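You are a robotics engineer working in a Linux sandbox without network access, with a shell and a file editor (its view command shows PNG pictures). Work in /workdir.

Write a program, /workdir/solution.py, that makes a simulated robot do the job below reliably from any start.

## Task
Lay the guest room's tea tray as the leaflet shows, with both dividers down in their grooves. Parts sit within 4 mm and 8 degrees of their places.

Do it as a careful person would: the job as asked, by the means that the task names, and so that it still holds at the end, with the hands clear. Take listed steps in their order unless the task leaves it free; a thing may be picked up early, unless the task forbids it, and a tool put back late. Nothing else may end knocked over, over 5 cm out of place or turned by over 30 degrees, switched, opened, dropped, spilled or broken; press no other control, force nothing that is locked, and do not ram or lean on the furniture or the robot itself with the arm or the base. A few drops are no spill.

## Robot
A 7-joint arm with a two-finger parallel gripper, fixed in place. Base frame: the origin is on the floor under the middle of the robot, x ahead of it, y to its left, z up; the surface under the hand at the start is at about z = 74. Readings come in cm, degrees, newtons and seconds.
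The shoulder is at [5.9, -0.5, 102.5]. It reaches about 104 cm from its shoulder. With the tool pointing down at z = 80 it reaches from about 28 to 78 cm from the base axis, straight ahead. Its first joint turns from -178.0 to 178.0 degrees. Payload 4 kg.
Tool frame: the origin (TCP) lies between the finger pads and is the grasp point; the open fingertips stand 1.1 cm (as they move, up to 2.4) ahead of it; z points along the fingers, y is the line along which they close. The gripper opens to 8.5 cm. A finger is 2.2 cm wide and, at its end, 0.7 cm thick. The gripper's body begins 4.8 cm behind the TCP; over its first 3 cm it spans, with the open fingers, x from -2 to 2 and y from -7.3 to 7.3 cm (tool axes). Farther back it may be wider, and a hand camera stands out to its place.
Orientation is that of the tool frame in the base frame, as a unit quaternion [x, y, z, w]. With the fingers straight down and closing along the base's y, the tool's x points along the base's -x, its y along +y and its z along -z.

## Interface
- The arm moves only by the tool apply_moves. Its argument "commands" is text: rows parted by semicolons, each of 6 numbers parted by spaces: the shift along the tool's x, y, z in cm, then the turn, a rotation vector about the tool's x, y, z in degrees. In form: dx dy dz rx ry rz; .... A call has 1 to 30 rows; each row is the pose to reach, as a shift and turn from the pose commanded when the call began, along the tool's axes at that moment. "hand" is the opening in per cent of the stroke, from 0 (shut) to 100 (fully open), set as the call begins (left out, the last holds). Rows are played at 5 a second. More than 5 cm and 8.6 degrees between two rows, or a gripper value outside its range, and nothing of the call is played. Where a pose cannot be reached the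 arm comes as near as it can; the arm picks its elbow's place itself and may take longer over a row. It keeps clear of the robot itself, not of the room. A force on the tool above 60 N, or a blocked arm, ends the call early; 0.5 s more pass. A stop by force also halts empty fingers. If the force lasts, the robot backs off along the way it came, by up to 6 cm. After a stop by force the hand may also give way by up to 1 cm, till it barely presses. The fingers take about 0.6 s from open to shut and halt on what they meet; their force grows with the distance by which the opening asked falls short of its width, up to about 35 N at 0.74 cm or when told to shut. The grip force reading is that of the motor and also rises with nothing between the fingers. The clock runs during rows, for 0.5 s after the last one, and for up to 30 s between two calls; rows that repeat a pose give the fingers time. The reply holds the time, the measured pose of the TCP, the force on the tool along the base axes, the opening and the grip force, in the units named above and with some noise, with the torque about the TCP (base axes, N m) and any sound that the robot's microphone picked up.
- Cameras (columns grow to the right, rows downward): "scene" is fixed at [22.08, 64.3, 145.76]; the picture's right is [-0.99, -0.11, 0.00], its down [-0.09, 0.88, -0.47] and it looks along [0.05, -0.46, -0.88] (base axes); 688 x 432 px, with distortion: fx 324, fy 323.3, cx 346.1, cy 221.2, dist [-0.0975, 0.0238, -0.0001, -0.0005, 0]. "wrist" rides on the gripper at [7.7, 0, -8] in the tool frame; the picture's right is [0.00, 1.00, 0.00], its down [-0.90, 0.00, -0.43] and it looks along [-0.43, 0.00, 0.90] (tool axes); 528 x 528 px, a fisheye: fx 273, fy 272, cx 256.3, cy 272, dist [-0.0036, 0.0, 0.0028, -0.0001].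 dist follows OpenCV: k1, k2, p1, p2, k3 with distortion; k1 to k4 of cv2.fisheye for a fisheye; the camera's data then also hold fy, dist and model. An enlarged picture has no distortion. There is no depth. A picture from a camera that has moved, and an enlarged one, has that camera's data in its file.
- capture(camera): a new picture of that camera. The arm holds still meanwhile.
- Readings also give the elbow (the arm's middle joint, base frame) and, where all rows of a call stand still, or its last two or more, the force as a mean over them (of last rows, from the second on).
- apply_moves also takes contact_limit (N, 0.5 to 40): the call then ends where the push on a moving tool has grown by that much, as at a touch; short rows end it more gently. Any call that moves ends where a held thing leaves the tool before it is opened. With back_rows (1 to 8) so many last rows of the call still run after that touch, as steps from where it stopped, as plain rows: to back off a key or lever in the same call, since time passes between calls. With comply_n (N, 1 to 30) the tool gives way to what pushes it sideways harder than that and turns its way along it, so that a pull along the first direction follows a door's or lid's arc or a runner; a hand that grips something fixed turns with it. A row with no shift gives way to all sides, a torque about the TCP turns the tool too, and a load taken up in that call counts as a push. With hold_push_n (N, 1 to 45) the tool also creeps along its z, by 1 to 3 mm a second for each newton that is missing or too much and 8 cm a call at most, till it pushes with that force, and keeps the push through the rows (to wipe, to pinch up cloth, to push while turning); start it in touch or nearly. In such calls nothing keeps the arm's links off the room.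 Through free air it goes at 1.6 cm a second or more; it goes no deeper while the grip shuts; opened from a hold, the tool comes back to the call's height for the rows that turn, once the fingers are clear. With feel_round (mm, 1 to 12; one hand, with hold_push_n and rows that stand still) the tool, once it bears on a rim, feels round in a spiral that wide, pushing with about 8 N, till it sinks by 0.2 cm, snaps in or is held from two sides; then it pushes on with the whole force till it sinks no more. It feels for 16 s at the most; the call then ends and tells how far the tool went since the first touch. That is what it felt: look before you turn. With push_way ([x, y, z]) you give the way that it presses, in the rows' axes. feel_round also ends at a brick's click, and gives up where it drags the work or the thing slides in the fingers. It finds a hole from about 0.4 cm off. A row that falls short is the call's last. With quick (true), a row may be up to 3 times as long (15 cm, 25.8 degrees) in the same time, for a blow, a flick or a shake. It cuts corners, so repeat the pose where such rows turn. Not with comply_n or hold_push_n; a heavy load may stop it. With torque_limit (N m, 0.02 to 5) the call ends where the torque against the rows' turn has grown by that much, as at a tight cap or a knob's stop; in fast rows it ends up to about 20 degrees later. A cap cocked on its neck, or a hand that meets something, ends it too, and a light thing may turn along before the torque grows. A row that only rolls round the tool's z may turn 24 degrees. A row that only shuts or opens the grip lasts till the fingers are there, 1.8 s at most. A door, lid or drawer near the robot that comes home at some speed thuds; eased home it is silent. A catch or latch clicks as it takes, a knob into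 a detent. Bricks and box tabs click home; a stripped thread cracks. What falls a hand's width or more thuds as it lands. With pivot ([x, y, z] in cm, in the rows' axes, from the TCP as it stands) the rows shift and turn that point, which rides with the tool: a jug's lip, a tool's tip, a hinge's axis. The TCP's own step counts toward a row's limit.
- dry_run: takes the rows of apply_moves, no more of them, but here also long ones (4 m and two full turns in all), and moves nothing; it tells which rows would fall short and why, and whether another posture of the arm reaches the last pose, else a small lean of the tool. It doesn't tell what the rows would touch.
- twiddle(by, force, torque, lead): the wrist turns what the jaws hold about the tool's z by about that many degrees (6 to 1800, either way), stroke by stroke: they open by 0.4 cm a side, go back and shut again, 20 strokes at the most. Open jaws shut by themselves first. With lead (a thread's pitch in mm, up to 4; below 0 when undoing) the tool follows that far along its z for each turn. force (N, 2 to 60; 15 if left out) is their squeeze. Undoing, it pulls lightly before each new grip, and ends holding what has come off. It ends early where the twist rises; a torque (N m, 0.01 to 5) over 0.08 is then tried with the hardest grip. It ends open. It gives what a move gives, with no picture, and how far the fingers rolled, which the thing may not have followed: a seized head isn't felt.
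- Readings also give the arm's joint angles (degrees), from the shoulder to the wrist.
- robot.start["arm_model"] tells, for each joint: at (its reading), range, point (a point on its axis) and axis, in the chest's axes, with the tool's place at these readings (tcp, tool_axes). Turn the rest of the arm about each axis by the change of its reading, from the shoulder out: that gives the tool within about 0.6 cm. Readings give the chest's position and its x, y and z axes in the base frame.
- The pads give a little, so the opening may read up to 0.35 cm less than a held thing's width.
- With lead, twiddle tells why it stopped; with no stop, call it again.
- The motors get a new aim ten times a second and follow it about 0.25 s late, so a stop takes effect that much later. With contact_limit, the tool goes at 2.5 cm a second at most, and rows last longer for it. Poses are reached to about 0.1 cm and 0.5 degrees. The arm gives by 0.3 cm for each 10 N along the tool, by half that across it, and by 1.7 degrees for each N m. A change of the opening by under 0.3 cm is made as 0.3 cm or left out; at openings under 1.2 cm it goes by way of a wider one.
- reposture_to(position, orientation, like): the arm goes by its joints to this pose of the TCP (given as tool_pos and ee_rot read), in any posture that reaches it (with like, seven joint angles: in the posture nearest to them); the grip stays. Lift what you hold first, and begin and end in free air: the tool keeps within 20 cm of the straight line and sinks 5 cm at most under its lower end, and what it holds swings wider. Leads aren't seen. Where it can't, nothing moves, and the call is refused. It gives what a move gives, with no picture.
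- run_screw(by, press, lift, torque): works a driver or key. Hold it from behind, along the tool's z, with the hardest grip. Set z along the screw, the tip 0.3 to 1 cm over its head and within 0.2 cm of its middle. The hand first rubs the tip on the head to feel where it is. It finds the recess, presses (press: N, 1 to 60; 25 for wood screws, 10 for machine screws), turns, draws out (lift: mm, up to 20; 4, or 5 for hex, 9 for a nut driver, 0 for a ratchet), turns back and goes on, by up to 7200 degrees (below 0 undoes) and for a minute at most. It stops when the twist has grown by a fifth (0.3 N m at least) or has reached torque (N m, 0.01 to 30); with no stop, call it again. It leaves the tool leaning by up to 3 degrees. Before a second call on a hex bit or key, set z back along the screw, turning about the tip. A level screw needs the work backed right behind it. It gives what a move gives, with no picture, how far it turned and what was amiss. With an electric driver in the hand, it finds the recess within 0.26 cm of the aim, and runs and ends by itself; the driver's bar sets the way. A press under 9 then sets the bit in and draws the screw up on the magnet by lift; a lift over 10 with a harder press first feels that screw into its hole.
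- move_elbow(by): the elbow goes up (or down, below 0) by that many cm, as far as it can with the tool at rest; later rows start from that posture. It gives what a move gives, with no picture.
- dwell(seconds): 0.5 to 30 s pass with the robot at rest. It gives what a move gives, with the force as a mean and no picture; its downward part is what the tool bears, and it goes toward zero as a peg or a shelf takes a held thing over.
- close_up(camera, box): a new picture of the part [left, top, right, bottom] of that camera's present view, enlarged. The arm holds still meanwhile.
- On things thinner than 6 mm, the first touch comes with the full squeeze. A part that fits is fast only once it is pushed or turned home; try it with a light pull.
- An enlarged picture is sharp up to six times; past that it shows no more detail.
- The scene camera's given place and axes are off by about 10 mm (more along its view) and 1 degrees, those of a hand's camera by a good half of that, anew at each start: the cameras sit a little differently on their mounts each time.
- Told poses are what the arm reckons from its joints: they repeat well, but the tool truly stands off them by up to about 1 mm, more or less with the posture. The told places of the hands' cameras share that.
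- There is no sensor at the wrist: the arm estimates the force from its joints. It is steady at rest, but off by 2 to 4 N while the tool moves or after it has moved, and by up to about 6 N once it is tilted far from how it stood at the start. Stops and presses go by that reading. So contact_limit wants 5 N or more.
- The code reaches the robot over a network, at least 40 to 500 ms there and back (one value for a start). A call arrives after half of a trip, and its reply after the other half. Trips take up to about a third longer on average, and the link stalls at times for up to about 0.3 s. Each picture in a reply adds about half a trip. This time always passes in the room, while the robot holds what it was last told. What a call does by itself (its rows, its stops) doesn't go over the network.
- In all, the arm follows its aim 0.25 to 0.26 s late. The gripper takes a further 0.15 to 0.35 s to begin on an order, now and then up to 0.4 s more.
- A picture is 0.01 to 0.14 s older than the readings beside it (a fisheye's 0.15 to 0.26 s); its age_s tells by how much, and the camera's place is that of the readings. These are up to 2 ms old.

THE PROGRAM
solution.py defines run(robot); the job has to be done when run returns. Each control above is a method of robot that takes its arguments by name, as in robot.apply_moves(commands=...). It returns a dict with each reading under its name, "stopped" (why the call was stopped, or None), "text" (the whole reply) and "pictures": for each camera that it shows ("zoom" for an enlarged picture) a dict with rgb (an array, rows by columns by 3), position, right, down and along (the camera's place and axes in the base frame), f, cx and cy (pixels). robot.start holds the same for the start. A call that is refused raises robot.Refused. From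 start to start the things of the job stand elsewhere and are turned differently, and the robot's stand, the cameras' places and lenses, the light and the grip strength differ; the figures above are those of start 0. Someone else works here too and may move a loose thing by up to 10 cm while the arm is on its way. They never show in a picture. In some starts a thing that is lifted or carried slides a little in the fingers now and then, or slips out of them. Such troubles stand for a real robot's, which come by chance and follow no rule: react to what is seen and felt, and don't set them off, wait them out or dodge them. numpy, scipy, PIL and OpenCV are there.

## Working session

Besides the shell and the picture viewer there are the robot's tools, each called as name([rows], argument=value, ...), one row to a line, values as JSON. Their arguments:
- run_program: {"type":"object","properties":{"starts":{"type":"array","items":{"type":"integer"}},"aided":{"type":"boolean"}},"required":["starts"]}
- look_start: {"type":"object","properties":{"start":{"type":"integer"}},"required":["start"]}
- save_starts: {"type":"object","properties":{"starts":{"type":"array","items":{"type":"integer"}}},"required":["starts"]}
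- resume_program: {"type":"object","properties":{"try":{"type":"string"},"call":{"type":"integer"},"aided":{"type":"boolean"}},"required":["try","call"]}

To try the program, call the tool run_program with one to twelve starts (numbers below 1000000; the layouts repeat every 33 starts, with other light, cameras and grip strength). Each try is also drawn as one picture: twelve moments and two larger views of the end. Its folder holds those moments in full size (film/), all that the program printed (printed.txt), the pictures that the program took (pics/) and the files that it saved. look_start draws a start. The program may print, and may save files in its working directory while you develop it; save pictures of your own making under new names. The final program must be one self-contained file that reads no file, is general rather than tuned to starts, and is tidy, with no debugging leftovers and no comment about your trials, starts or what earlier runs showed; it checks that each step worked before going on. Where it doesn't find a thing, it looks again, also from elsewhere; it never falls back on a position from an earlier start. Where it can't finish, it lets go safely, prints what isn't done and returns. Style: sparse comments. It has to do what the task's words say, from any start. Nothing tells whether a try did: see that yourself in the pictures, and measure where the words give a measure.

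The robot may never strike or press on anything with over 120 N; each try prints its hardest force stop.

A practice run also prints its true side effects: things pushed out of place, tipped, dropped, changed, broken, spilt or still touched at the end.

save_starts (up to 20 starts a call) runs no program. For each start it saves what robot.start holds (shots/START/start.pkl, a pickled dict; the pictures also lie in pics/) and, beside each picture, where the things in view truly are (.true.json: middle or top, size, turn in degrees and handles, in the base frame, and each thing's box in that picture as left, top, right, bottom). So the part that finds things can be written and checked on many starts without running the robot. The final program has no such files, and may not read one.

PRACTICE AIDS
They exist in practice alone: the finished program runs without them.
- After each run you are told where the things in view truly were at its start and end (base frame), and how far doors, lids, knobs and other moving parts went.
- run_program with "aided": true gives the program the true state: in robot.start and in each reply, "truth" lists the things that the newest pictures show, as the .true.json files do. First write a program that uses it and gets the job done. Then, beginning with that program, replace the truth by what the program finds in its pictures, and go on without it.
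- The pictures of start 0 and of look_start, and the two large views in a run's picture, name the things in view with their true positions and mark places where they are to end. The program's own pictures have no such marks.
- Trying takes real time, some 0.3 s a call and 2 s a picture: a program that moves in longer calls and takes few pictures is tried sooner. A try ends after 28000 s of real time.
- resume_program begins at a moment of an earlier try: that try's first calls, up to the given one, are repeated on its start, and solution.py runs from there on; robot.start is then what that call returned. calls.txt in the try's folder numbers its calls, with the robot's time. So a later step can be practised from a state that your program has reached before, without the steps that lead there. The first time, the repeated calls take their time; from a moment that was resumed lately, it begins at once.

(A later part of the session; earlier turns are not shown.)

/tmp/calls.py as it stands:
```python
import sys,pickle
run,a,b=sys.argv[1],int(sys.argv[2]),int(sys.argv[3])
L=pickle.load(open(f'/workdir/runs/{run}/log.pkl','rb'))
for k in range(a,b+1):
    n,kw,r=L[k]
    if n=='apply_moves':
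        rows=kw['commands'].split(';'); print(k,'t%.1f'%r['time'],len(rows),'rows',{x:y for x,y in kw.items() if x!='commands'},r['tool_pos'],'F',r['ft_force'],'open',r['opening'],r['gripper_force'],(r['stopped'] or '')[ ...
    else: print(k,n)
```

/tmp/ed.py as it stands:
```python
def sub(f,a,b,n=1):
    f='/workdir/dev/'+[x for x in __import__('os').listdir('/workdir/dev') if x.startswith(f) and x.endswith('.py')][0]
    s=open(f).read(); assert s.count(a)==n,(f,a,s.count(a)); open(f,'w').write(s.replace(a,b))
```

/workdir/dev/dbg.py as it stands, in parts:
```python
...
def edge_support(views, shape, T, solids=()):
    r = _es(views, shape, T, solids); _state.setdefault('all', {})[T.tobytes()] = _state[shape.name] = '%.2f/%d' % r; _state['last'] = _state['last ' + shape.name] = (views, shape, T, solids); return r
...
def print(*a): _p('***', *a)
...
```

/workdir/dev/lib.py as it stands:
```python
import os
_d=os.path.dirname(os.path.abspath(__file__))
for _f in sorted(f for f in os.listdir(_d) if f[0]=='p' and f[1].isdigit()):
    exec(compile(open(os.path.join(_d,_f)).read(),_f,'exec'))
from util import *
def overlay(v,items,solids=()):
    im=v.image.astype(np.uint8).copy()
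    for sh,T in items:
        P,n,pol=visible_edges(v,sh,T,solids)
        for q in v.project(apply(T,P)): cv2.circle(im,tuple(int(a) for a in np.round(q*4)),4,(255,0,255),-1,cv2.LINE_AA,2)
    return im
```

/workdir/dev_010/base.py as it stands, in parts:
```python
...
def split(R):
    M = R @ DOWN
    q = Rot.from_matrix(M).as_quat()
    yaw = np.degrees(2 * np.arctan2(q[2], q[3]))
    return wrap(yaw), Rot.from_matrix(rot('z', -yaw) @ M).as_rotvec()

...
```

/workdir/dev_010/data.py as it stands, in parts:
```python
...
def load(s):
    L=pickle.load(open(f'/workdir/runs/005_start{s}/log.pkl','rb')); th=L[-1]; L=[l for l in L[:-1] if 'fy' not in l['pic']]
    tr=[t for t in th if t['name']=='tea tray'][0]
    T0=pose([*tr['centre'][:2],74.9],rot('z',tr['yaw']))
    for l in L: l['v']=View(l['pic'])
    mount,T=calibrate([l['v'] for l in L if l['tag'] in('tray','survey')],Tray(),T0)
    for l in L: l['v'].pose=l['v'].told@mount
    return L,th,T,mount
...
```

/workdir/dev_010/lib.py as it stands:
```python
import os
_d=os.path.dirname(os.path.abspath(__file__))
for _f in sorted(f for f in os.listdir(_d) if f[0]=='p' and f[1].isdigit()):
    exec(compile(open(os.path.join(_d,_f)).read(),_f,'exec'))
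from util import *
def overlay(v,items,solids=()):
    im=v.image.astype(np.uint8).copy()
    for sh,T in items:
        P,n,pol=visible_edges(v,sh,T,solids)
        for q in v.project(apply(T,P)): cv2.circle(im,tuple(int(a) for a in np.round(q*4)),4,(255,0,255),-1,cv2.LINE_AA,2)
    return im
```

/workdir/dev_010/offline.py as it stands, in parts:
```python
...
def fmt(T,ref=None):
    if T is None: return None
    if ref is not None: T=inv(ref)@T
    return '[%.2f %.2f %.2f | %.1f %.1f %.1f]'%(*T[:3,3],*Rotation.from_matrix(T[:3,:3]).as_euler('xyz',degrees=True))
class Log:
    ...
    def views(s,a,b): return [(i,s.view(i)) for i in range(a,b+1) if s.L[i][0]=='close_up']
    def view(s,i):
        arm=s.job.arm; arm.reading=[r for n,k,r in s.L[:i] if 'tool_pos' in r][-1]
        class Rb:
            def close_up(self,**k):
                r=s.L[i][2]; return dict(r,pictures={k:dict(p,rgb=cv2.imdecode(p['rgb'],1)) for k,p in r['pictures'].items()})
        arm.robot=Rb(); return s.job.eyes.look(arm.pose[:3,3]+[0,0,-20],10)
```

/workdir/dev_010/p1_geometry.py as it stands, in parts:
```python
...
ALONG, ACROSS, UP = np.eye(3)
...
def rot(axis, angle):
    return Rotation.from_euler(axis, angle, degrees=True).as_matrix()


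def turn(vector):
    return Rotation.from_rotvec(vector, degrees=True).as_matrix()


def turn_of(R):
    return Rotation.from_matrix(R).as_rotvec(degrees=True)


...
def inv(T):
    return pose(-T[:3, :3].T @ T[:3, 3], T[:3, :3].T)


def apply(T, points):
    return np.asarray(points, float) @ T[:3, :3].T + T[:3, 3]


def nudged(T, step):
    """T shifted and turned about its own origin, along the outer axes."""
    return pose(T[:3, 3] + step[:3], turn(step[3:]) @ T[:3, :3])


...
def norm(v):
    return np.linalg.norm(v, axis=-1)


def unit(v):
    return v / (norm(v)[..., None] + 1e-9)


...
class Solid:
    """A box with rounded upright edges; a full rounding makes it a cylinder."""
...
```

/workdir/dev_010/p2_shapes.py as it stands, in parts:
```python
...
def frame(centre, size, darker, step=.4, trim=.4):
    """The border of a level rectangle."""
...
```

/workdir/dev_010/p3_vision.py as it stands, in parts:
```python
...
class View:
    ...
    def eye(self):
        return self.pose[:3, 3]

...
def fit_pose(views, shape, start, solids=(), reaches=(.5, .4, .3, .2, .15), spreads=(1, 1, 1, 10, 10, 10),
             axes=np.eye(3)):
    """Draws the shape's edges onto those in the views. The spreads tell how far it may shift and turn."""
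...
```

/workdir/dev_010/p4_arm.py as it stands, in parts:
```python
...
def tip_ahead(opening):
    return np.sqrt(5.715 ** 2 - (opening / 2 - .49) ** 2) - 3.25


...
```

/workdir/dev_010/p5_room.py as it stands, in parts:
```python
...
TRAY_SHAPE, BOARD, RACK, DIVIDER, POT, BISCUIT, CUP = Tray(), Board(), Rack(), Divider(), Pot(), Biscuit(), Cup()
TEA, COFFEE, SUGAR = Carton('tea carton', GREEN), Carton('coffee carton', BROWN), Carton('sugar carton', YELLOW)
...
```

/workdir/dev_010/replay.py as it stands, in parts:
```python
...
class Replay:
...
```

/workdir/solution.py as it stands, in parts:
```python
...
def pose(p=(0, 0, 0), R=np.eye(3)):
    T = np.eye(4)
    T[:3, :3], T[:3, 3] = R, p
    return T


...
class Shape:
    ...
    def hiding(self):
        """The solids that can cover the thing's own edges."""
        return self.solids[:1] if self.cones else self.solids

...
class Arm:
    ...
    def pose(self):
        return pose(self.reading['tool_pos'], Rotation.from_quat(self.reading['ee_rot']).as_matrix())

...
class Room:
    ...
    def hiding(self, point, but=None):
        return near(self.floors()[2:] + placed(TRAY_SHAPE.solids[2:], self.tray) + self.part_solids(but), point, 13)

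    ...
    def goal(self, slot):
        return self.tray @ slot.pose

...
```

```bash
cd /workdir; python3 - <<'E'
import pickle,glob
for f in sorted(glob.glob('/workdir/runs/0*/log.pkl')):
    L=pickle.load(open(f,'rb'))
    try: h=[(k,l) for k,(n,kw,r) in enumerate(L) for l in r.get('text','').split('\n') if 'heard' in l]
    except Exception: continue
    if h: print(f.split('/')[3],h)
E
awk '$1>=130 && $1<=168' runs/010_start13/trace.txt | cut -c1-150; python3 /tmp/calls.py 010_start13 139 146; echo; awk '$1>=150 && $1<=200' runs/010_start12/trace.txt | cut -c1-150; echo;  awk '$1>=154 && $1<=192' runs/010_start8/trace.txt | cut -c1-150
```

```text
009_start3 [(333, 'heard: thud')]
010_start6 [(197, 'heard: crack')]
130   265  lowered -0.15 [0.03 -0.02 0.25 | 0.0 0.2 -0.0] [0.0, -1.3, 1.6]
136   275  INSPECT left milk pot OK [0.13 -0.00 0.04 | -0.9 -1.0 20.3] 0.90/136 tray [-0.00 -0.02 0.01 | 0.0 0.0 0.1] 0.82/228
138   280  plan milk pot cost 0/0 w 3.8 gap 0.90 lean 0 0 twist 99 98 to [12.40 5.80 2.05 | 0.0 0.0 60.0] 0.5s
141   288  refit milk pot [20.94 -13.50 1.25 | 0.0 0.0 45.1] 0.88/79
143   290    STOP stopped in row 10: the force on the tool changed by as much  [0.7, -1.6, -0.1] 0.5 5.54
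144   294 *** right milk pot: the milk pot was not caught
151   308  search milk pot [23.40 -8.21 1.25 | 0.0 0.0 45.1] 0.86 0.87 0.6s
153   311  plan milk pot cost 28/8 w 3.8 gap 0.90 lean 15 15 twist -55 -56 to [12.40 5.80 2.05 | 0.0 0.0 60.0] 2.8s
156   318  refit milk pot [23.41 -8.21 1.25 | 0.0 0.0 45.0] 0.77/87
159   324  picked open 3.74 force 18.3 inhand [-0.06 0.08 0.00 | 0.4 -0.1 0.1]
161   328  inhand [-0.07 0.12 0.01 | 0.2 -0.7 0.1] 0.86 F 18.6 0.1s
162   330  lined [0.03 -0.02 -0.03 | -0.2 -0.1 -0.1] tray [-0.10 0.02 0.00 | -0.0 0.0 0.0] 0.55/187
164   334  lowered -0.08 [0.02 -0.01 0.02 | -0.1 0.3 -0.1] [0.2, -1.7, 0.2]
139 t282.0 1 rows {'hand': 65.9} [56.7, 11.06, 97.07] F [1.3, 0.0, 0.9] open 5.54 0.2  
140 t288.5 29 rows {} [56.92, 10.16, 83.38] F [0.3, -1.5, 0.7] open 5.54 0.0  
141 close_up
142 t290.1 2 rows {} [56.9, 10.07, 82.27] F [-0.1, -0.1, 2.3] open 5.54 0.0  
143 t292.8 10 rows {'contact_limit': 7} [57.03, 10.16, 78.67] F [0.7, -1.6, -0.1] open 5.54 0.5 stopped in row 10: the force on the tool changed by as much as was asked; the commanded po 
144 t293.8 1 rows {'hand': 65.9} [56.99, 10.15, 78.67] F [0.5, -1.8, 0.3] open 5.54 0.1  
145 t295.9 7 rows {} [56.93, 10.06, 86.64] F [-0.5, -1.8, -2.4] open 5.54 0.0  
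146 t298.2 8 rows {} [56.37, 10.95, 97.93] F [-0.2, -1.0, -0.6] open 5.54 0.0  

150   288  INSPECT right milk pot OK [0.03 -0.01 -0.03 | -0.1 0.0 -0.0] 0.92/137 tray [0.00 -0.02 0.01 | 0.0 -0.0 0.0] 0.83/218
152   293  plan biscuit carton cost 11/0 w 3.0 gap 0.90 lean 13 0 twist -76 -5 to [-2.40 -5.00 1.90 | 0.0 0.0 90.0] 0.1s
155   297  refit biscuit carton None 0.12/104
155   297 *** left biscuit carton: the biscuit carton is no longer there
162   311  search biscuit carton [-42.66 -16.83 0.01 | 0.0 0.0 49.1] 0.95 0.81 0.5s
164   314  plan biscuit carton cost 3/0 w 3.0 gap 0.90 lean 0 0 twist -86 -5 to [-2.40 -5.00 1.90 | 0.0 0.0 90.0] 0.0s
167   321  refit biscuit carton [-42.67 -16.83 0.01 | 0.0 0.0 49.1] 0.87/104
170   326  picked open 2.92 force 7.9 inhand [0.03 0.00 -0.04 | 0.0 -0.0 0.2]
172   332  inhand [-0.18 0.04 -0.27 | 0.1 1.3 0.2] 0.90 F 7.9 0.1s
173   334  lined [-0.03 0.05 -0.08 | 0.3 -0.2 0.4] tray [-0.01 -0.02 0.00 | -0.0 0.0 -0.0] 0.68/160
175   338  lowered -0.03 [0.00 0.03 0.17 | -0.2 0.1 -0.1] [0.3, 1.9, 1.6]
181   348  INSPECT left biscuit carton BAD [0.13 0.03 0.23 | 1.2 -4.4 -0.5] 0.89/212 tray [0.01 -0.00 0.01 | -0.0 0.0 -0.1] 0.79/327
183   350  plan biscuit carton cost 12/10 w 3.0 gap 0.90 lean 5 0 twist -5 -5 to [-2.40 -5.00 1.90 | 0.0 0.0 90.0] 0.0s
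186   356  refit biscuit carton [-2.43 -4.86 2.14 | 1.2 -4.7 89.6] 0.86/104
189   361  picked open 2.92 force 7.9 inhand [-0.08 0.00 -0.04 | -0.3 -0.1 -0.1]
191   363  inhand [-0.26 0.04 -0.28 | -0.9 1.6 -0.3] 0.90 F 7.9 0.1s
192   365  lined [-0.03 0.03 -0.03 | -0.2 0.2 0.3] tray [-0.02 -0.03 0.00 | -0.0 0.0 0.0] 0.73/139
194   369  lowered 0.09 [-0.00 0.00 0.09 | 0.0 -0.2 -0.3] [-0.1, -0.5, 2.8]
200   378  INSPECT left biscuit carton OK [0.09 -0.03 -0.05 | 0.9 0.8 -0.1] 0.90/191 tray [0.00 -0.02 0.01 | -0.0 -0.0 -0.1] 0.84/326

154   282  plan biscuit carton cost 0/0 w 3.0 gap 0.90 lean 0 0 twist 10 11 to [-2.40 -5.00 1.90 | 0.0 0.0 90.0] 0.1s
157   287  refit biscuit carton [-32.14 -16.08 0.89 | 0.0 -0.0 125.3] 0.92/104
161   293  picked open 2.87 force 15.3 inhand [0.05 0.00 0.01 | 0.2 0.0 -0.0]
163   298  inhand [-0.19 -0.01 -0.29 | -0.5 2.0 0.4] 0.90 F 15.1 0.1s
164   299  lined [-0.06 -0.07 0.04 | 0.1 0.1 -0.1] tray [-0.06 0.02 0.01 | -0.0 0.0 0.1] 0.80/159
166   303  lowered -0.13 [-0.03 -0.00 0.07 | -0.3 0.2 0.4] [0.5, 0.6, 0.4]
172   312  INSPECT left biscuit carton BAD [0.16 0.00 0.19 | -0.7 -4.5 0.2] 0.92/209 tray [-0.02 0.01 0.01 | -0.0 0.0 0.0] 0.85/317
174   314  plan biscuit carton cost 13/10 w 3.0 gap 0.90 lean 5 0 twist 12 11 to [-2.40 -5.00 1.90 | 0.0 0.0 90.0] 0.0s
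177   320  refit biscuit carton [-2.42 -4.84 2.09 | -0.5 -4.5 90.2] 0.84/103
180   326  picked open 2.9 force 6.5 inhand [0.03 0.00 -0.01 | -0.1 0.1 -0.1]
182   328  inhand [-0.10 0.00 -0.20 | -0.1 1.5 -0.0] 0.90 F 6.6 0.1s
183   329  lined [-0.01 0.07 -0.01 | -0.1 -0.1 0.1] tray [-0.02 0.01 0.00 | -0.0 0.0 0.1] 0.77/127
185   333  lowered -0.02 [-0.04 0.03 -0.02 | -0.1 0.0 0.2] [1.2, 0.3, 2.6]
191   342  INSPECT left biscuit carton OK [0.10 0.01 -0.08 | -0.6 0.5 0.4] 0.93/190 tray [-0.02 -0.00 0.01 | -0.0 0.0 0.0] 0.84/318
```

```bash
cd /workdir; cat > dev/gather.py <<'E'
import sys,pickle; sys.path.insert(0,'/workdir/dev')
from replay import *
for run in sys.argv[1:]:
    g={'__name__':'sol'}; exec(compile(open(f'/workdir/runs/{run}/solution.py').read(),'sol','exec'),g)
    rp=Replay(run); out=[]
    raw=lambda S:[(s.pose,s.half,s.rounding) for s in S]
    H=g['Hands']; old=H.look_in_hand
    def lih(s,old=old):
        d=dict(kind='hand',k=rp.k+1,name=s.part.shape.name,prior=s.in_hand.copy(),grasp=s.grasp.pose,width=s.grasp.width,tool=s.arm.pose,hiding=raw(s.room.hiding(s.arm.pose[:3,3]))); out.append(d)
        v=old(s); d['post']=s.in_hand.copy(); return v
    H.look_in_hand=lih
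    E=g['Eyes']; oi=E.inspect
    def ins(s,part,slot,oi=oi):
        d=dict(kind='inspect',k0=rp.k+1,name=part.shape.name,slot=slot.name,prior=part.pose.copy(),goal=s.room.goal(slot),hiding=raw(s.room.hiding(s.room.goal(slot)[:3,3],part)))
        oi(s,part,slot); d.update(k1=rp.k,post=part.pose,ok=part.slot is not None); out.append(d)
    E.inspect=ins
    try: g['run'](rp)
    except End: pass
    pickle.dump(out,open(f'/workdir/runs/{run}/moments.pkl','wb')); print(run,len(out),rp.k)
E
(python3 dev/gather.py 010_start{2,4,5,6,7} & python3 dev/gather.py 010_start{8,9,12,13} 009_start{2,6}; wait)
```

```text
010_start2 23 252
010_start4 26 245
010_start5 23 249
010_start6 23 271
010_start7 24 269
010_start8 26 258
010_start9 37 352
010_start12 25 267
010_start13 25 258
009_start2 28 264
009_start6 45 356
```

```bash
cd /workdir; python3 - <<'E'
import sys; sys.path.insert(0,'/tmp')
from ed import sub
sub('p3','''             axes=np.eye(3)):
    """Draws the shape's edges onto those in the views. The spreads tell how far it may shift and turn."""
    def moved(x):
        return nudged(start, np.r_[axes @ x[:3], axes @ x[3:]])

    x = np.zeros(6)
''','''             joint=None):
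    """Draws the shape's edges onto those in the views.

    The spreads tell how far it may shift along and turn about the axes of the joint's frame.
    """
    def moved(x):
        return joint @ nudged(pose(), x) @ inv(joint) @ start

    x, joint = np.zeros(6), pose(start[:3, 3]) if joint is None else joint
''')
E
cat > /tmp/t11.py <<'E'
import sys; sys.path.insert(0,'/workdir/dev')
from offline import *
SH={s.name:s for s in (DIVIDER,POT,BISCUIT,CUP,TEA,COFFEE,SUGAR)}
def est(view,shape,tool,prior,width,hiding,sp):
    across=tool[:3,1]; down=unit(across[2]*across-UP)
    joint=pose(apply(tool,(tip_ahead(width)-1)*UP),np.stack([np.cross(across,down),across,down],1))
    best=(0,None)
    for swing,slide in itertools.product((0,10,-10,22,-22),(0,.7,1.4,2.1,2.8)):
        start=joint@pose(slide*UP,rot('y',swing))@inv(joint)@tool@prior
        T=fit_pose([view],shape,start,hiding,(.6,.5,.4,.3,.2,.15,.1),sp,joint)
        s=edge_support([view],shape,T,hiding)[0]-.04*bool(swing or slide)
        best=max(best,(s,T),key=lambda f:f[0])
        if best[0]>.8: break
    return best
for run in sys.argv[1:]:
    g=Log(run); M=pickle.load(open(f'/workdir/runs/{run}/moments.pkl','rb')); print('==',run); fresh=True
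    for d in M:
        if d['kind']=='inspect':
            fresh=True
            if d['post'] is not None: print('      insp',fmt(d['post'],d['goal']))
            continue
        if 'post' not in d: continue
        v=g.view(d['k']); sh=SH[d['name']]; H=[Solid(p[:3,3],2*h,r,p[:3,:3]) for p,h,r in d['hiding']]; tool=d['tool']
        rel=lambda T: fmt(pose((inv(tool)@T)[:3,3]-d['prior'][:3,3],(inv(tool)@T)[:3,:3]@d['prior'][:3,:3].T))
        s,T=est(v,sh,tool,d['prior'],d['width'],H,(.002,.2,.6,.05,8,4 if sh is CUP else .05))
        print(d['k'],d['name'][:7],'w',d['width'],'prior %.2f'%edge_support([v],sh,tool@d['prior'],H)[0],'| free',rel(tool@d['post']),'%.2f'%edge_support([v],sh,tool@d['post'],H)[0],'| con',rel(T),'%.2f'%s)
E
python3 /tmp/t11.py 010_start{2,8,9,12} | cut -c1-170
```

```text
== 010_start2
27 divider w 5.6 prior 0.80 | free [-0.04 0.01 0.06 | -0.1 -0.1 -0.2] 0.88 | con [-0.00 0.02 0.02 | -0.0 -0.3 -0.0] 0.88
      insp [-0.02 0.12 0.04 | -0.1 -0.4 -0.3]
46 divider w 5.6 prior 0.87 | free [-0.05 0.02 0.05 | 0.0 -0.2 -0.4] 0.89 | con [-0.00 0.03 0.01 | 0.0 -0.4 -0.0] 0.89
      insp [-0.02 -0.06 -0.03 | -0.4 -0.6 -0.6]
65 tea car w 4.6 prior 0.76 | free [-0.15 -0.02 0.09 | 0.3 0.5 0.1] 0.92 | con [-0.00 0.02 -0.15 | 0.0 -0.2 -0.0] 0.78
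      insp [-0.01 -0.12 -0.08 | 0.0 -0.1 0.4]
84 coffee  w 4.6 prior 0.86 | free [-0.09 -0.02 0.16 | -0.0 0.8 0.1] 0.92 | con [0.01 -0.01 -0.01 | -0.0 0.4 0.0] 0.85
      insp [-0.01 -0.05 0.02 | 0.1 0.3 0.3]
103 sugar c w 4.6 prior 0.86 | free [-0.09 -0.03 0.16 | -0.1 0.7 0.1] 0.93 | con [0.01 -0.02 -0.00 | -0.0 0.3 0.0] 0.86
      insp [0.11 -0.06 -0.01 | -0.1 -0.2 180.0]
122 milk po w 3.8 prior 0.66 | free [0.04 -0.03 0.07 | -0.3 1.0 0.0] 0.85 | con [0.01 -0.03 0.12 | -0.0 0.8 0.0] 0.86
      insp [-0.06 -0.01 -0.03 | -0.3 -0.3 0.0]
158 milk po w 3.8 prior 0.84 | free [-0.03 0.02 0.01 | 0.3 0.7 -0.0] 0.85 | con [0.01 0.02 -0.02 | 0.0 0.9 0.0] 0.86
      insp [-0.02 0.06 -0.04 | 0.0 -0.2 -0.0]
177 biscuit w 3.0 prior 0.87 | free [-0.02 0.01 0.02 | 0.6 -0.2 -0.2] 0.88 | con [-0.00 0.02 0.01 | 0.0 -0.1 -0.0] 0.87
      insp [0.00 0.02 -0.07 | 0.3 0.7 179.9]
197 biscuit w 6.2 prior 0.78 | free [-0.19 -0.04 0.20 | 0.2 -1.1 0.2] 0.90 | con [-0.14 -0.03 0.21 | 0.0 -12.8 -0.0] 0.76
199 biscuit w 6.2 prior 0.88 | free [-0.02 -0.02 0.06 | -0.5 -0.2 -0.5] 0.89 | con [0.00 -0.01 0.04 | -0.0 0.2 0.0] 0.91
      insp [0.01 -0.09 -0.06 | -0.6 -0.5 -0.6]
218 cup w 5.7 prior 0.69 | free [-0.05 0.00 -0.02 | -0.1 -0.0 0.5] 0.74 | con [-0.00 0.00 -0.05 | 0.0 -0.0 0.4] 0.72
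      insp [-0.03 -0.09 0.01 | -0.2 0.1 0.5]
237 cup w 5.7 prior 0.71 | free [-0.05 -0.01 0.05 | -0.4 -0.8 -0.3] 0.76 | con [-0.01 -0.03 0.03 | -0.0 -0.4 -0.2] 0.75
      insp [0.00 0.01 0.00 | -0.1 -0.2 0.3]
== 010_start8
27 divider w 5.6 prior 0.67 | free [-0.07 -0.01 0.12 | -0.2 0.0 -0.5] 0.87 | con [-0.00 -0.01 0.07 | 0.0 -0.3 -0.0] 0.87
      insp [-0.04 -0.04 0.05 | -0.6 -0.5 -0.1]
46 divider w 5.6 prior 0.83 | free [-0.07 -0.01 0.05 | -0.2 -0.7 -0.4] 0.85 | con [-0.01 -0.00 0.00 | 0.0 -1.0 -0.0] 0.85
      insp [-0.01 -0.00 -0.05 | -0.3 0.5 -0.1]
65 tea car w 4.6 prior 0.87 | free [-0.05 0.02 0.10 | -0.2 0.5 -0.3] 0.90 | con [0.00 -0.00 0.06 | -0.0 0.1 0.0] 0.90
      insp [0.03 -0.02 -0.01 | 0.1 -0.3 -0.3]
84 coffee  w 4.6 prior 0.63 | free [-0.10 -0.03 0.34 | -0.2 1.0 0.2] 0.92 | con [0.01 -0.05 0.18 | 0.0 0.5 0.0] 0.85
86 coffee  w 4.6 prior 0.88 | free [-0.00 0.01 0.05 | 0.0 0.1 -0.1] 0.93 | con [0.00 0.00 0.06 | 0.0 0.1 -0.0] 0.94
      insp [-0.07 -0.05 -0.01 | -0.0 0.6 0.1]
105 sugar c w 4.6 prior 0.85 | free [-0.05 -0.03 0.12 | 0.3 0.5 0.2] 0.94 | con [0.01 -0.02 0.06 | -0.0 0.4 -0.0] 0.92
      insp [0.02 0.04 -0.03 | -0.1 0.6 179.9]
124 milk po w 3.8 prior 0.65 | free [0.09 0.02 0.00 | 0.3 0.5 -0.0] 0.86 | con [-0.00 0.02 0.10 | 0.0 -0.1 -0.0] 0.85
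      insp [0.11 -0.05 -0.08 | -0.6 -0.3 19.9]
143 milk po w 3.8 prior 0.83 | free [-0.01 -0.03 -0.00 | -0.2 0.7 -0.0] 0.83 | con [0.01 -0.04 -0.00 | -0.0 0.7 -0.0] 0.86
      insp [0.04 -0.03 -0.04 | -0.0 0.1 60.1]
163 biscuit w 3.0 prior 0.78 | free [-0.23 0.01 0.30 | -0.6 -1.9 -0.4] 0.89 | con [-0.00 0.05 0.03 | -0.0 -0.2 0.0] 0.77
      insp [0.16 0.00 0.19 | -0.7 -4.5 0.2]
182 biscuit w 3.0 prior 0.82 | free [-0.13 -0.00 0.19 | 0.0 -1.5 -0.0] 0.89 | con [-0.01 0.02 0.04 | 0.0 -0.4 0.0] 0.84
      insp [0.10 0.01 -0.08 | -0.6 0.5 0.4]
202 biscuit w 6.2 prior 0.40 | free [-0.14 -0.02 0.62 | -0.1 -0.6 0.1] 0.90 | con [0.00 0.00 0.48 | -0.0 0.1 0.0] 0.81
204 biscuit w 6.2 prior 0.89 | free [-0.02 0.02 0.01 | 0.2 -0.1 0.3] 0.89 | con [-0.00 0.01 0.00 | -0.0 -0.1 0.0] 0.89
      insp [-0.06 -0.15 -0.03 | 0.5 0.5 179.9]
223 cup w 5.7 prior 0.53 | free [0.10 -0.01 -0.24 | 0.4 -1.9 0.2] 0.63 | con [-0.00 0.00 0.19 | -0.0 -0.1 0.5] 0.66
      insp [-0.04 -0.01 0.00 | 0.1 -0.1 0.2]
243 cup w 5.7 prior 0.66 | free [0.10 0.01 -0.16 | -0.5 -0.6 -0.4] 0.69 | con [0.00 -0.01 0.00 | -0.0 0.1 -0.1] 0.65
      insp [-0.12 -0.03 0.01 | 0.0 -0.5 -0.0]
== 010_start9
27 divider w 5.6 prior 0.87 | free [-0.03 -0.01 0.04 | 0.5 -0.2 0.4] 0.88 | con [-0.00 -0.02 0.01 | 0.0 -0.4 -0.0] 0.88
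      insp [-0.01 -0.20 0.01 | -0.3 -0.4 0.3]
46 divider w 5.6 prior 0.67 | free [-0.15 -0.07 0.08 | 0.4 0.2 0.4] 0.78 | con [-0.01 -0.05 -0.06 | -0.0 -0.8 0.0] 0.77
      insp [0.01 0.09 -0.10 | 0.2 0.3 -0.3]
65 tea car w 4.6 prior 0.74 | free [-0.05 -0.05 0.02 | -0.8 0.6 0.0] 0.93 | con [0.01 -0.09 -0.08 | -0.0 0.3 0.0] 0.85
      insp [-0.15 0.00 0.01 | -0.1 -0.3 -179.5]
84 coffee  w 4.6 prior 0.70 | free [-0.06 -0.05 0.01 | -0.8 -0.0 0.0] 0.90 | con [0.03 -0.09 -0.04 | -0.0 0.3 0.0] 0.86
      insp [0.05 0.10 -0.01 | 0.2 -0.2 -0.2]
103 sugar c w 4.6 prior 0.67 | free [-0.05 -0.11 0.05 | -0.3 0.5 0.1] 0.94 | con [0.01 -0.12 -0.03 | -0.0 0.3 0.0] 0.90
      insp [0.03 -0.07 0.05 | -0.0 -0.0 -0.2]
122 milk po w 3.8 prior 0.78 | free [-0.05 -0.06 0.01 | 0.0 0.5 -0.0] 0.84 | con [0.01 -0.06 -0.03 | -0.0 0.8 -0.0] 0.86
      insp [0.14 -0.05 -0.01 | -0.7 -0.5 0.0]
141 milk po w 3.8 prior 0.58 | free [0.15 -0.09 -0.04 | -0.0 0.7 -0.0] 0.85 | con [-0.00 -0.11 0.10 | -0.0 -0.3 0.0] 0.84
      insp [0.03 -0.02 -0.04 | 1.7 -1.4 -0.0]
160 biscuit w 3.0 prior 0.78 | free [-0.12 -0.09 0.17 | -0.3 -0.8 0.2] 0.90 | con [0.00 -0.04 0.02 | -0.0 0.2 -0.0] 0.85
      insp [0.06 0.00 -0.07 | -0.1 0.5 0.4]
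183 biscuit w 3.0 prior 0.62 | free [-0.18 0.02 0.23 | -0.1 1.7 -0.0] 0.77 | con [-0.32 -0.05 0.37 | 0.0 -3.6 -0.0] 0.74
185 biscuit w 3.0 prior 0.76 | free [-0.01 0.02 -0.00 | 0.3 -0.0 0.2] 0.76 | con [-0.00 0.02 -0.01 | -0.0 -0.2 0.0] 0.76
201 biscuit w 6.2 prior 0.69 | free [-0.09 -0.05 0.18 | -0.7 -0.7 -0.4] 0.89 | con [-0.00 -0.06 0.09 | 0.0 -0.3 -0.0] 0.86
      insp [0.10 -0.06 -0.05 | -0.2 0.5 179.4]
220 cup w 5.7 prior 0.52 | free [0.16 -0.10 -0.36 | 0.1 -1.0 -0.0] 0.61 | con [-0.01 -0.10 -0.02 | 0.0 -0.3 -0.2] 0.62
222 cup w 5.7 prior 0.60 | free [0.03 0.04 0.04 | -0.0 -0.1 0.5] 0.61 | con [-0.01 0.01 0.06 | 0.0 -0.4 -0.0] 0.66
227 cup w 5.7 prior 0.62 | free [-0.03 -0.02 -0.01 | 0.1 0.0 -0.3] 0.65 | con [-0.00 -0.06 -0.03 | 0.0 -0.1 -1.1] 0.63
232 cup w 5.7 prior 0.59 | free [-0.02 0.06 -0.01 | -0.2 -0.7 0.2] 0.63 | con [-0.01 0.08 -0.01 | -0.0 -0.8 0.4] 0.64
237 cup w 5.7 prior 0.57 | free [-0.06 -0.04 -0.02 | -0.0 -0.3 -0.0] 0.62 | con [-0.00 -0.00 -0.06 | -0.0 -0.3 0.2] 0.62
243 cup w 5.7 prior 0.58 | free [0.09 0.00 -0.00 | 0.6 -0.1 0.5] 0.64 | con [-0.01 -0.03 0.06 | 0.0 -0.3 -0.0] 0.67
      insp [-0.18 0.14 -0.01 | 4.1 2.0 1.7]
269 divider w 5.6 prior 0.56 | free [0.06 -0.06 0.03 | 0.3 -0.0 -0.4] 0.81 | con [0.01 -0.07 0.11 | 0.0 0.4 -0.0] 0.82
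      insp [0.02 -0.24 -0.14 | -1.9 0.4 -0.5]
305 cup w 5.7 prior 0.40 | free [0.13 -0.10 0.15 | -0.2 3.2 -0.6] 0.70 | con [0.08 -0.10 0.19 | 0.1 3.1 0.8] 0.69
307 cup w 5.7 prior 0.73 | free [0.02 0.02 0.01 | -0.1 -0.1 0.1] 0.76 | con [0.01 0.02 0.04 | -0.0 0.0 -0.2] 0.76
      insp [0.09 0.04 -0.01 | 0.4 -0.2 -1.0]
326 cup w 5.7 prior 0.54 | free [0.06 -0.08 -0.31 | -0.4 -2.1 -0.2] 0.73 | con [-0.01 -0.10 -0.27 | -0.1 -2.6 0.4] 0.71
328 cup w 5.7 prior 0.71 | free [-0.01 0.03 -0.05 | -0.2 -0.2 -0.1] 0.74 | con [0.01 0.03 -0.06 | 0.0 0.0 -0.0] 0.75
333 cup w 5.7 prior 0.74 | free [-0.06 -0.02 0.29 | 0.2 1.7 -0.1] 0.76 | con [0.00 -0.01 -0.01 | -0.0 0.1 0.1] 0.77
      insp [-0.05 -0.02 0.01 | -0.2 -0.1 0.0]
      insp [-0.05 0.12 0.05 | 3.7 0.6 1.0]
== 010_start12
27 divider w 5.6 prior 0.80 | free [-0.04 -0.01 0.12 | -0.2 -0.1 -0.1] 0.87 | con [-0.03 -0.01 0.08 | -0.0 -0.3 0.0] 0.87
      insp [-0.03 -0.03 -0.09 | -1.6 -0.0 -0.2]
46 divider w 0.4 prior 0.87 | free [0.02 0.00 0.09 | 0.1 0.2 0.0] 0.88 | con [0.03 0.00 -0.06 | 0.0 2.6 -0.0] 0.87
      insp [-0.02 -0.05 0.03 | 0.8 0.5 -0.1]
65 tea car w 4.6 prior 0.89 | free [-0.06 -0.01 0.12 | -0.1 0.8 0.1] 0.93 | con [0.01 -0.01 -0.01 | 0.0 0.3 -0.0] 0.88
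      insp [-0.04 -0.03 0.02 | -0.0 0.5 0.3]
84 coffee  w 4.6 prior 0.86 | free [-0.09 0.00 0.11 | -0.1 0.6 -0.1] 0.89 | con [-0.00 0.00 0.00 | -0.0 -0.1 0.0] 0.86
      insp [0.01 -0.01 0.05 | -0.1 -0.2 -0.9]
103 sugar c w 4.6 prior 0.76 | free [-0.14 -0.03 0.09 | 0.0 0.8 0.0] 0.94 | con [-0.00 0.01 -0.15 | -0.0 -0.0 0.0] 0.79
      insp [-0.00 0.04 -0.02 | 0.2 0.4 0.2]
122 milk po w 3.8 prior 0.84 | free [0.05 -0.01 -0.03 | 0.0 0.9 -0.0] 0.87 | con [0.00 -0.01 -0.00 | 0.0 0.6 0.0] 0.87
      insp [0.16 0.07 -0.04 | -0.1 -0.9 0.0]
141 milk po w 3.8 prior 0.87 | free [-0.01 0.01 0.04 | -0.3 -0.2 -0.0] 0.86 | con [-0.00 0.00 0.02 | -0.0 -0.0 -0.0] 0.87
      insp [0.03 -0.01 -0.03 | -0.1 0.0 -0.0]
172 biscuit w 3.0 prior 0.76 | free [-0.21 -0.04 0.23 | 0.1 -1.3 -0.0] 0.89 | con [0.01 0.03 -0.06 | -0.0 0.8 0.0] 0.76
      insp [0.13 0.03 0.23 | 1.2 -4.4 -0.5]
191 biscuit w 3.0 prior 0.81 | free [-0.18 -0.04 0.23 | -0.6 -1.7 0.2] 0.89 | con [-0.00 -0.09 0.00 | -0.0 -0.1 -0.0] 0.81
      insp [0.09 -0.03 -0.05 | 0.9 0.8 -0.1]
211 biscuit w 6.2 prior 0.83 | free [-0.12 -0.03 0.14 | -0.2 0.0 -0.3] 0.91 | con [0.01 0.02 -0.00 | 0.0 0.9 -0.0] 0.82
213 biscuit w 6.2 prior 0.85 | free [-0.06 -0.02 0.03 | -1.0 0.2 -1.1] 0.87 | con [0.01 0.02 -0.05 | 0.0 0.4 -0.0] 0.90
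      insp [0.01 0.08 -0.03 | -1.3 -0.8 177.8]
233 cup w 5.7 prior 0.64 | free [-0.02 0.01 -0.06 | -0.6 -0.1 0.3] 0.74 | con [0.00 -0.00 -0.08 | -0.0 0.1 0.4] 0.72
      insp [-0.00 -0.02 0.04 | 0.1 -0.2 0.3]
252 cup w 5.7 prior 0.69 | free [0.07 -0.04 -0.04 | 0.0 -0.2 0.1] 0.71 | con [-0.01 -0.02 -0.00 | -0.0 -0.7 0.1] 0.72
      insp [0.00 -0.09 -0.00 | 0.2 -0.1 -0.5]
```

```bash
cd /workdir; cat > /tmp/t12.py <<'E'
import sys; sys.path.insert(0,'/workdir/dev')
from offline import *
SH={s.name:s for s in (DIVIDER,POT,BISCUIT,CUP,TEA,COFFEE,SUGAR)}
for run in sys.argv[1:]:
    g=Log(run); M=pickle.load(open(f'/workdir/runs/{run}/moments.pkl','rb')); print('==',run); out=[]
    for d in M:
        if d['kind']!='inspect' or d['post'] is None: continue
        vs=[v for i,v in g.views(d['k0'],d['k1'])]; sh=SH[d['name']]; H=[Solid(p[:3,3],2*h,r,p[:3,:3]) for p,h,r in d['hiding']]
        G=min((d['goal']@pose(R=R) for R in sh.alike),key=lambda G:norm(turn_of(G[:3,:3]@d['post'][:3,:3].T)))
        T=fit_pose(vs,sh,G,H,(.5,.4,.3,.2,.15,.1),(.3,.3,.002,.02,.02,5))
        a,b=edge_support(vs,sh,d['post'],H),edge_support(vs,sh,T,H)
        out.append('%s %.2f'%(d['name'][:3],b[0]-a[0]))
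        if not d['ok'] or b[0]<a[0]-.04 or a[1]<60: print(d['slot'],d['ok'],'free',fmt(d['post'],G),'%.2f/%d'%a,'level',fmt(T,G),'%.2f'%b[0])
    print(*out)
E
python3 /tmp/t12.py 010_start{2,4,5,6,7,8,9,12,13} | cut -c1-170
```

```text
== 010_start2
div 0.01 div -0.02 tea -0.03 cof 0.01 sug 0.00 mil -0.01 mil -0.01 bis -0.01 bis -0.01 cup 0.00 cup -0.01
== 010_start4
left divider True free [0.09 -0.14 -0.16 | -1.5 -0.6 0.2] 0.81/126 level [0.03 0.02 -0.00 | -0.0 0.0 -1.1] 0.69
right divider True free [0.06 0.12 -0.13 | 0.9 -0.0 -0.1] 0.82/122 level [0.02 0.11 -0.00 | 0.0 0.0 0.1] 0.76
right milk pot True free [0.02 -0.18 -0.15 | -0.4 0.5 0.0] 0.85/135 level [0.08 -0.15 -0.00 | 0.0 -0.0 -0.0] 0.76
div -0.12 div -0.06 tea -0.02 cof -0.02 sug -0.00 mil -0.02 mil -0.08 bis 0.01 bis -0.01 cup -0.02 cup 0.00 div 0.11
== 010_start5
div -0.02 div -0.01 tea 0.02 cof 0.02 sug 0.01 mil 0.02 mil 0.01 bis 0.01 bis 0.02 cup -0.00 cup -0.00
== 010_start6
right divider True free [0.04 -0.09 0.01 | -1.7 -0.3 0.2] 0.85/135 level [0.04 -0.10 -0.00 | -0.0 -0.0 0.3] 0.79
div -0.03 div -0.06 tea 0.01 cof 0.01 sug -0.02 mil 0.00 mil -0.01 bis 0.01 bis -0.02 cup -0.01 cup -0.03
== 010_start7
tea carton True free [0.05 -0.09 -0.06 | 0.2 -0.6 -1.2] 0.88/310 level [0.00 -0.10 -0.00 | 0.0 -0.0 -1.2] 0.83
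left milk pot True free [0.16 0.02 -0.07 | 0.0 -0.5 0.0] 0.90/137 level [0.16 0.06 -0.00 | 0.0 -0.0 -0.0] 0.83
right milk pot True free [-0.06 -0.06 -0.09 | -0.1 0.0 -0.1] 0.91/135 level [-0.03 0.01 -0.00 | 0.0 -0.0 0.0] 0.78
div 0.05 div -0.01 tea -0.05 cof 0.01 sug -0.04 mil -0.07 mil -0.12 bis -0.04 bis -0.03 cup -0.01 cup -0.01
== 010_start8
left milk pot True free [0.09 -0.09 -0.08 | -0.6 -0.3 -0.1] 0.90/137 level [0.03 -0.05 -0.00 | -0.0 0.0 0.0] 0.81
left biscuit carton False free [0.16 0.00 0.19 | -0.7 -4.5 0.2] 0.90/209 level [0.14 0.03 0.00 | -0.0 -0.0 0.1] 0.71
left biscuit carton True free [0.10 0.01 -0.08 | -0.6 0.5 0.4] 0.92/190 level [0.13 0.04 -0.00 | 0.0 -0.0 0.5] 0.86
div -0.01 div -0.02 tea -0.00 cof 0.01 sug -0.02 mil -0.10 mil -0.01 bis -0.19 bis -0.06 bis 0.01 cup -0.00 cup -0.00
== 010_start9
left divider False free [-0.18 0.14 -0.01 | 4.1 2.0 1.7] 0.83/53 level [-0.11 -0.01 0.00 | -0.0 0.0 0.8] 0.80
left divider True free [0.02 -0.24 -0.14 | -1.9 0.4 -0.5] 0.88/50 level [0.02 -0.16 -0.00 | 0.0 -0.0 -0.0] 0.78
left divider True free [-0.05 0.12 0.05 | 3.7 0.6 1.0] 0.86/56 level [-0.02 0.01 0.00 | 0.0 0.0 0.4] 0.77
div -0.01 div -0.03 tea -0.01 cof -0.02 sug 0.01 mil -0.02 mil 0.00 bis -0.02 bis 0.01 div -0.04 div -0.09 cup -0.01 cup -0.00 div -0.09
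== 010_start12
left divider True free [-0.03 -0.03 -0.09 | -1.6 -0.0 -0.2] 0.88/118 level [-0.04 0.02 -0.00 | -0.0 -0.0 -0.1] 0.82
left biscuit carton False free [0.13 0.03 0.23 | 1.2 -4.4 -0.5] 0.88/212 level [0.10 -0.10 0.00 | 0.0 -0.0 -2.9] 0.63
div -0.06 div -0.03 tea 0.00 cof -0.01 sug -0.00 mil -0.01 mil -0.02 bis -0.25 bis 0.01 bis -0.00 cup -0.01 cup 0.01
== 010_start13
div -0.01 div -0.00 tea -0.01 cof 0.01 sug -0.01 mil 0.00 mil 0.00 bis 0.04 bis -0.00 cup -0.02 cup -0.01
```

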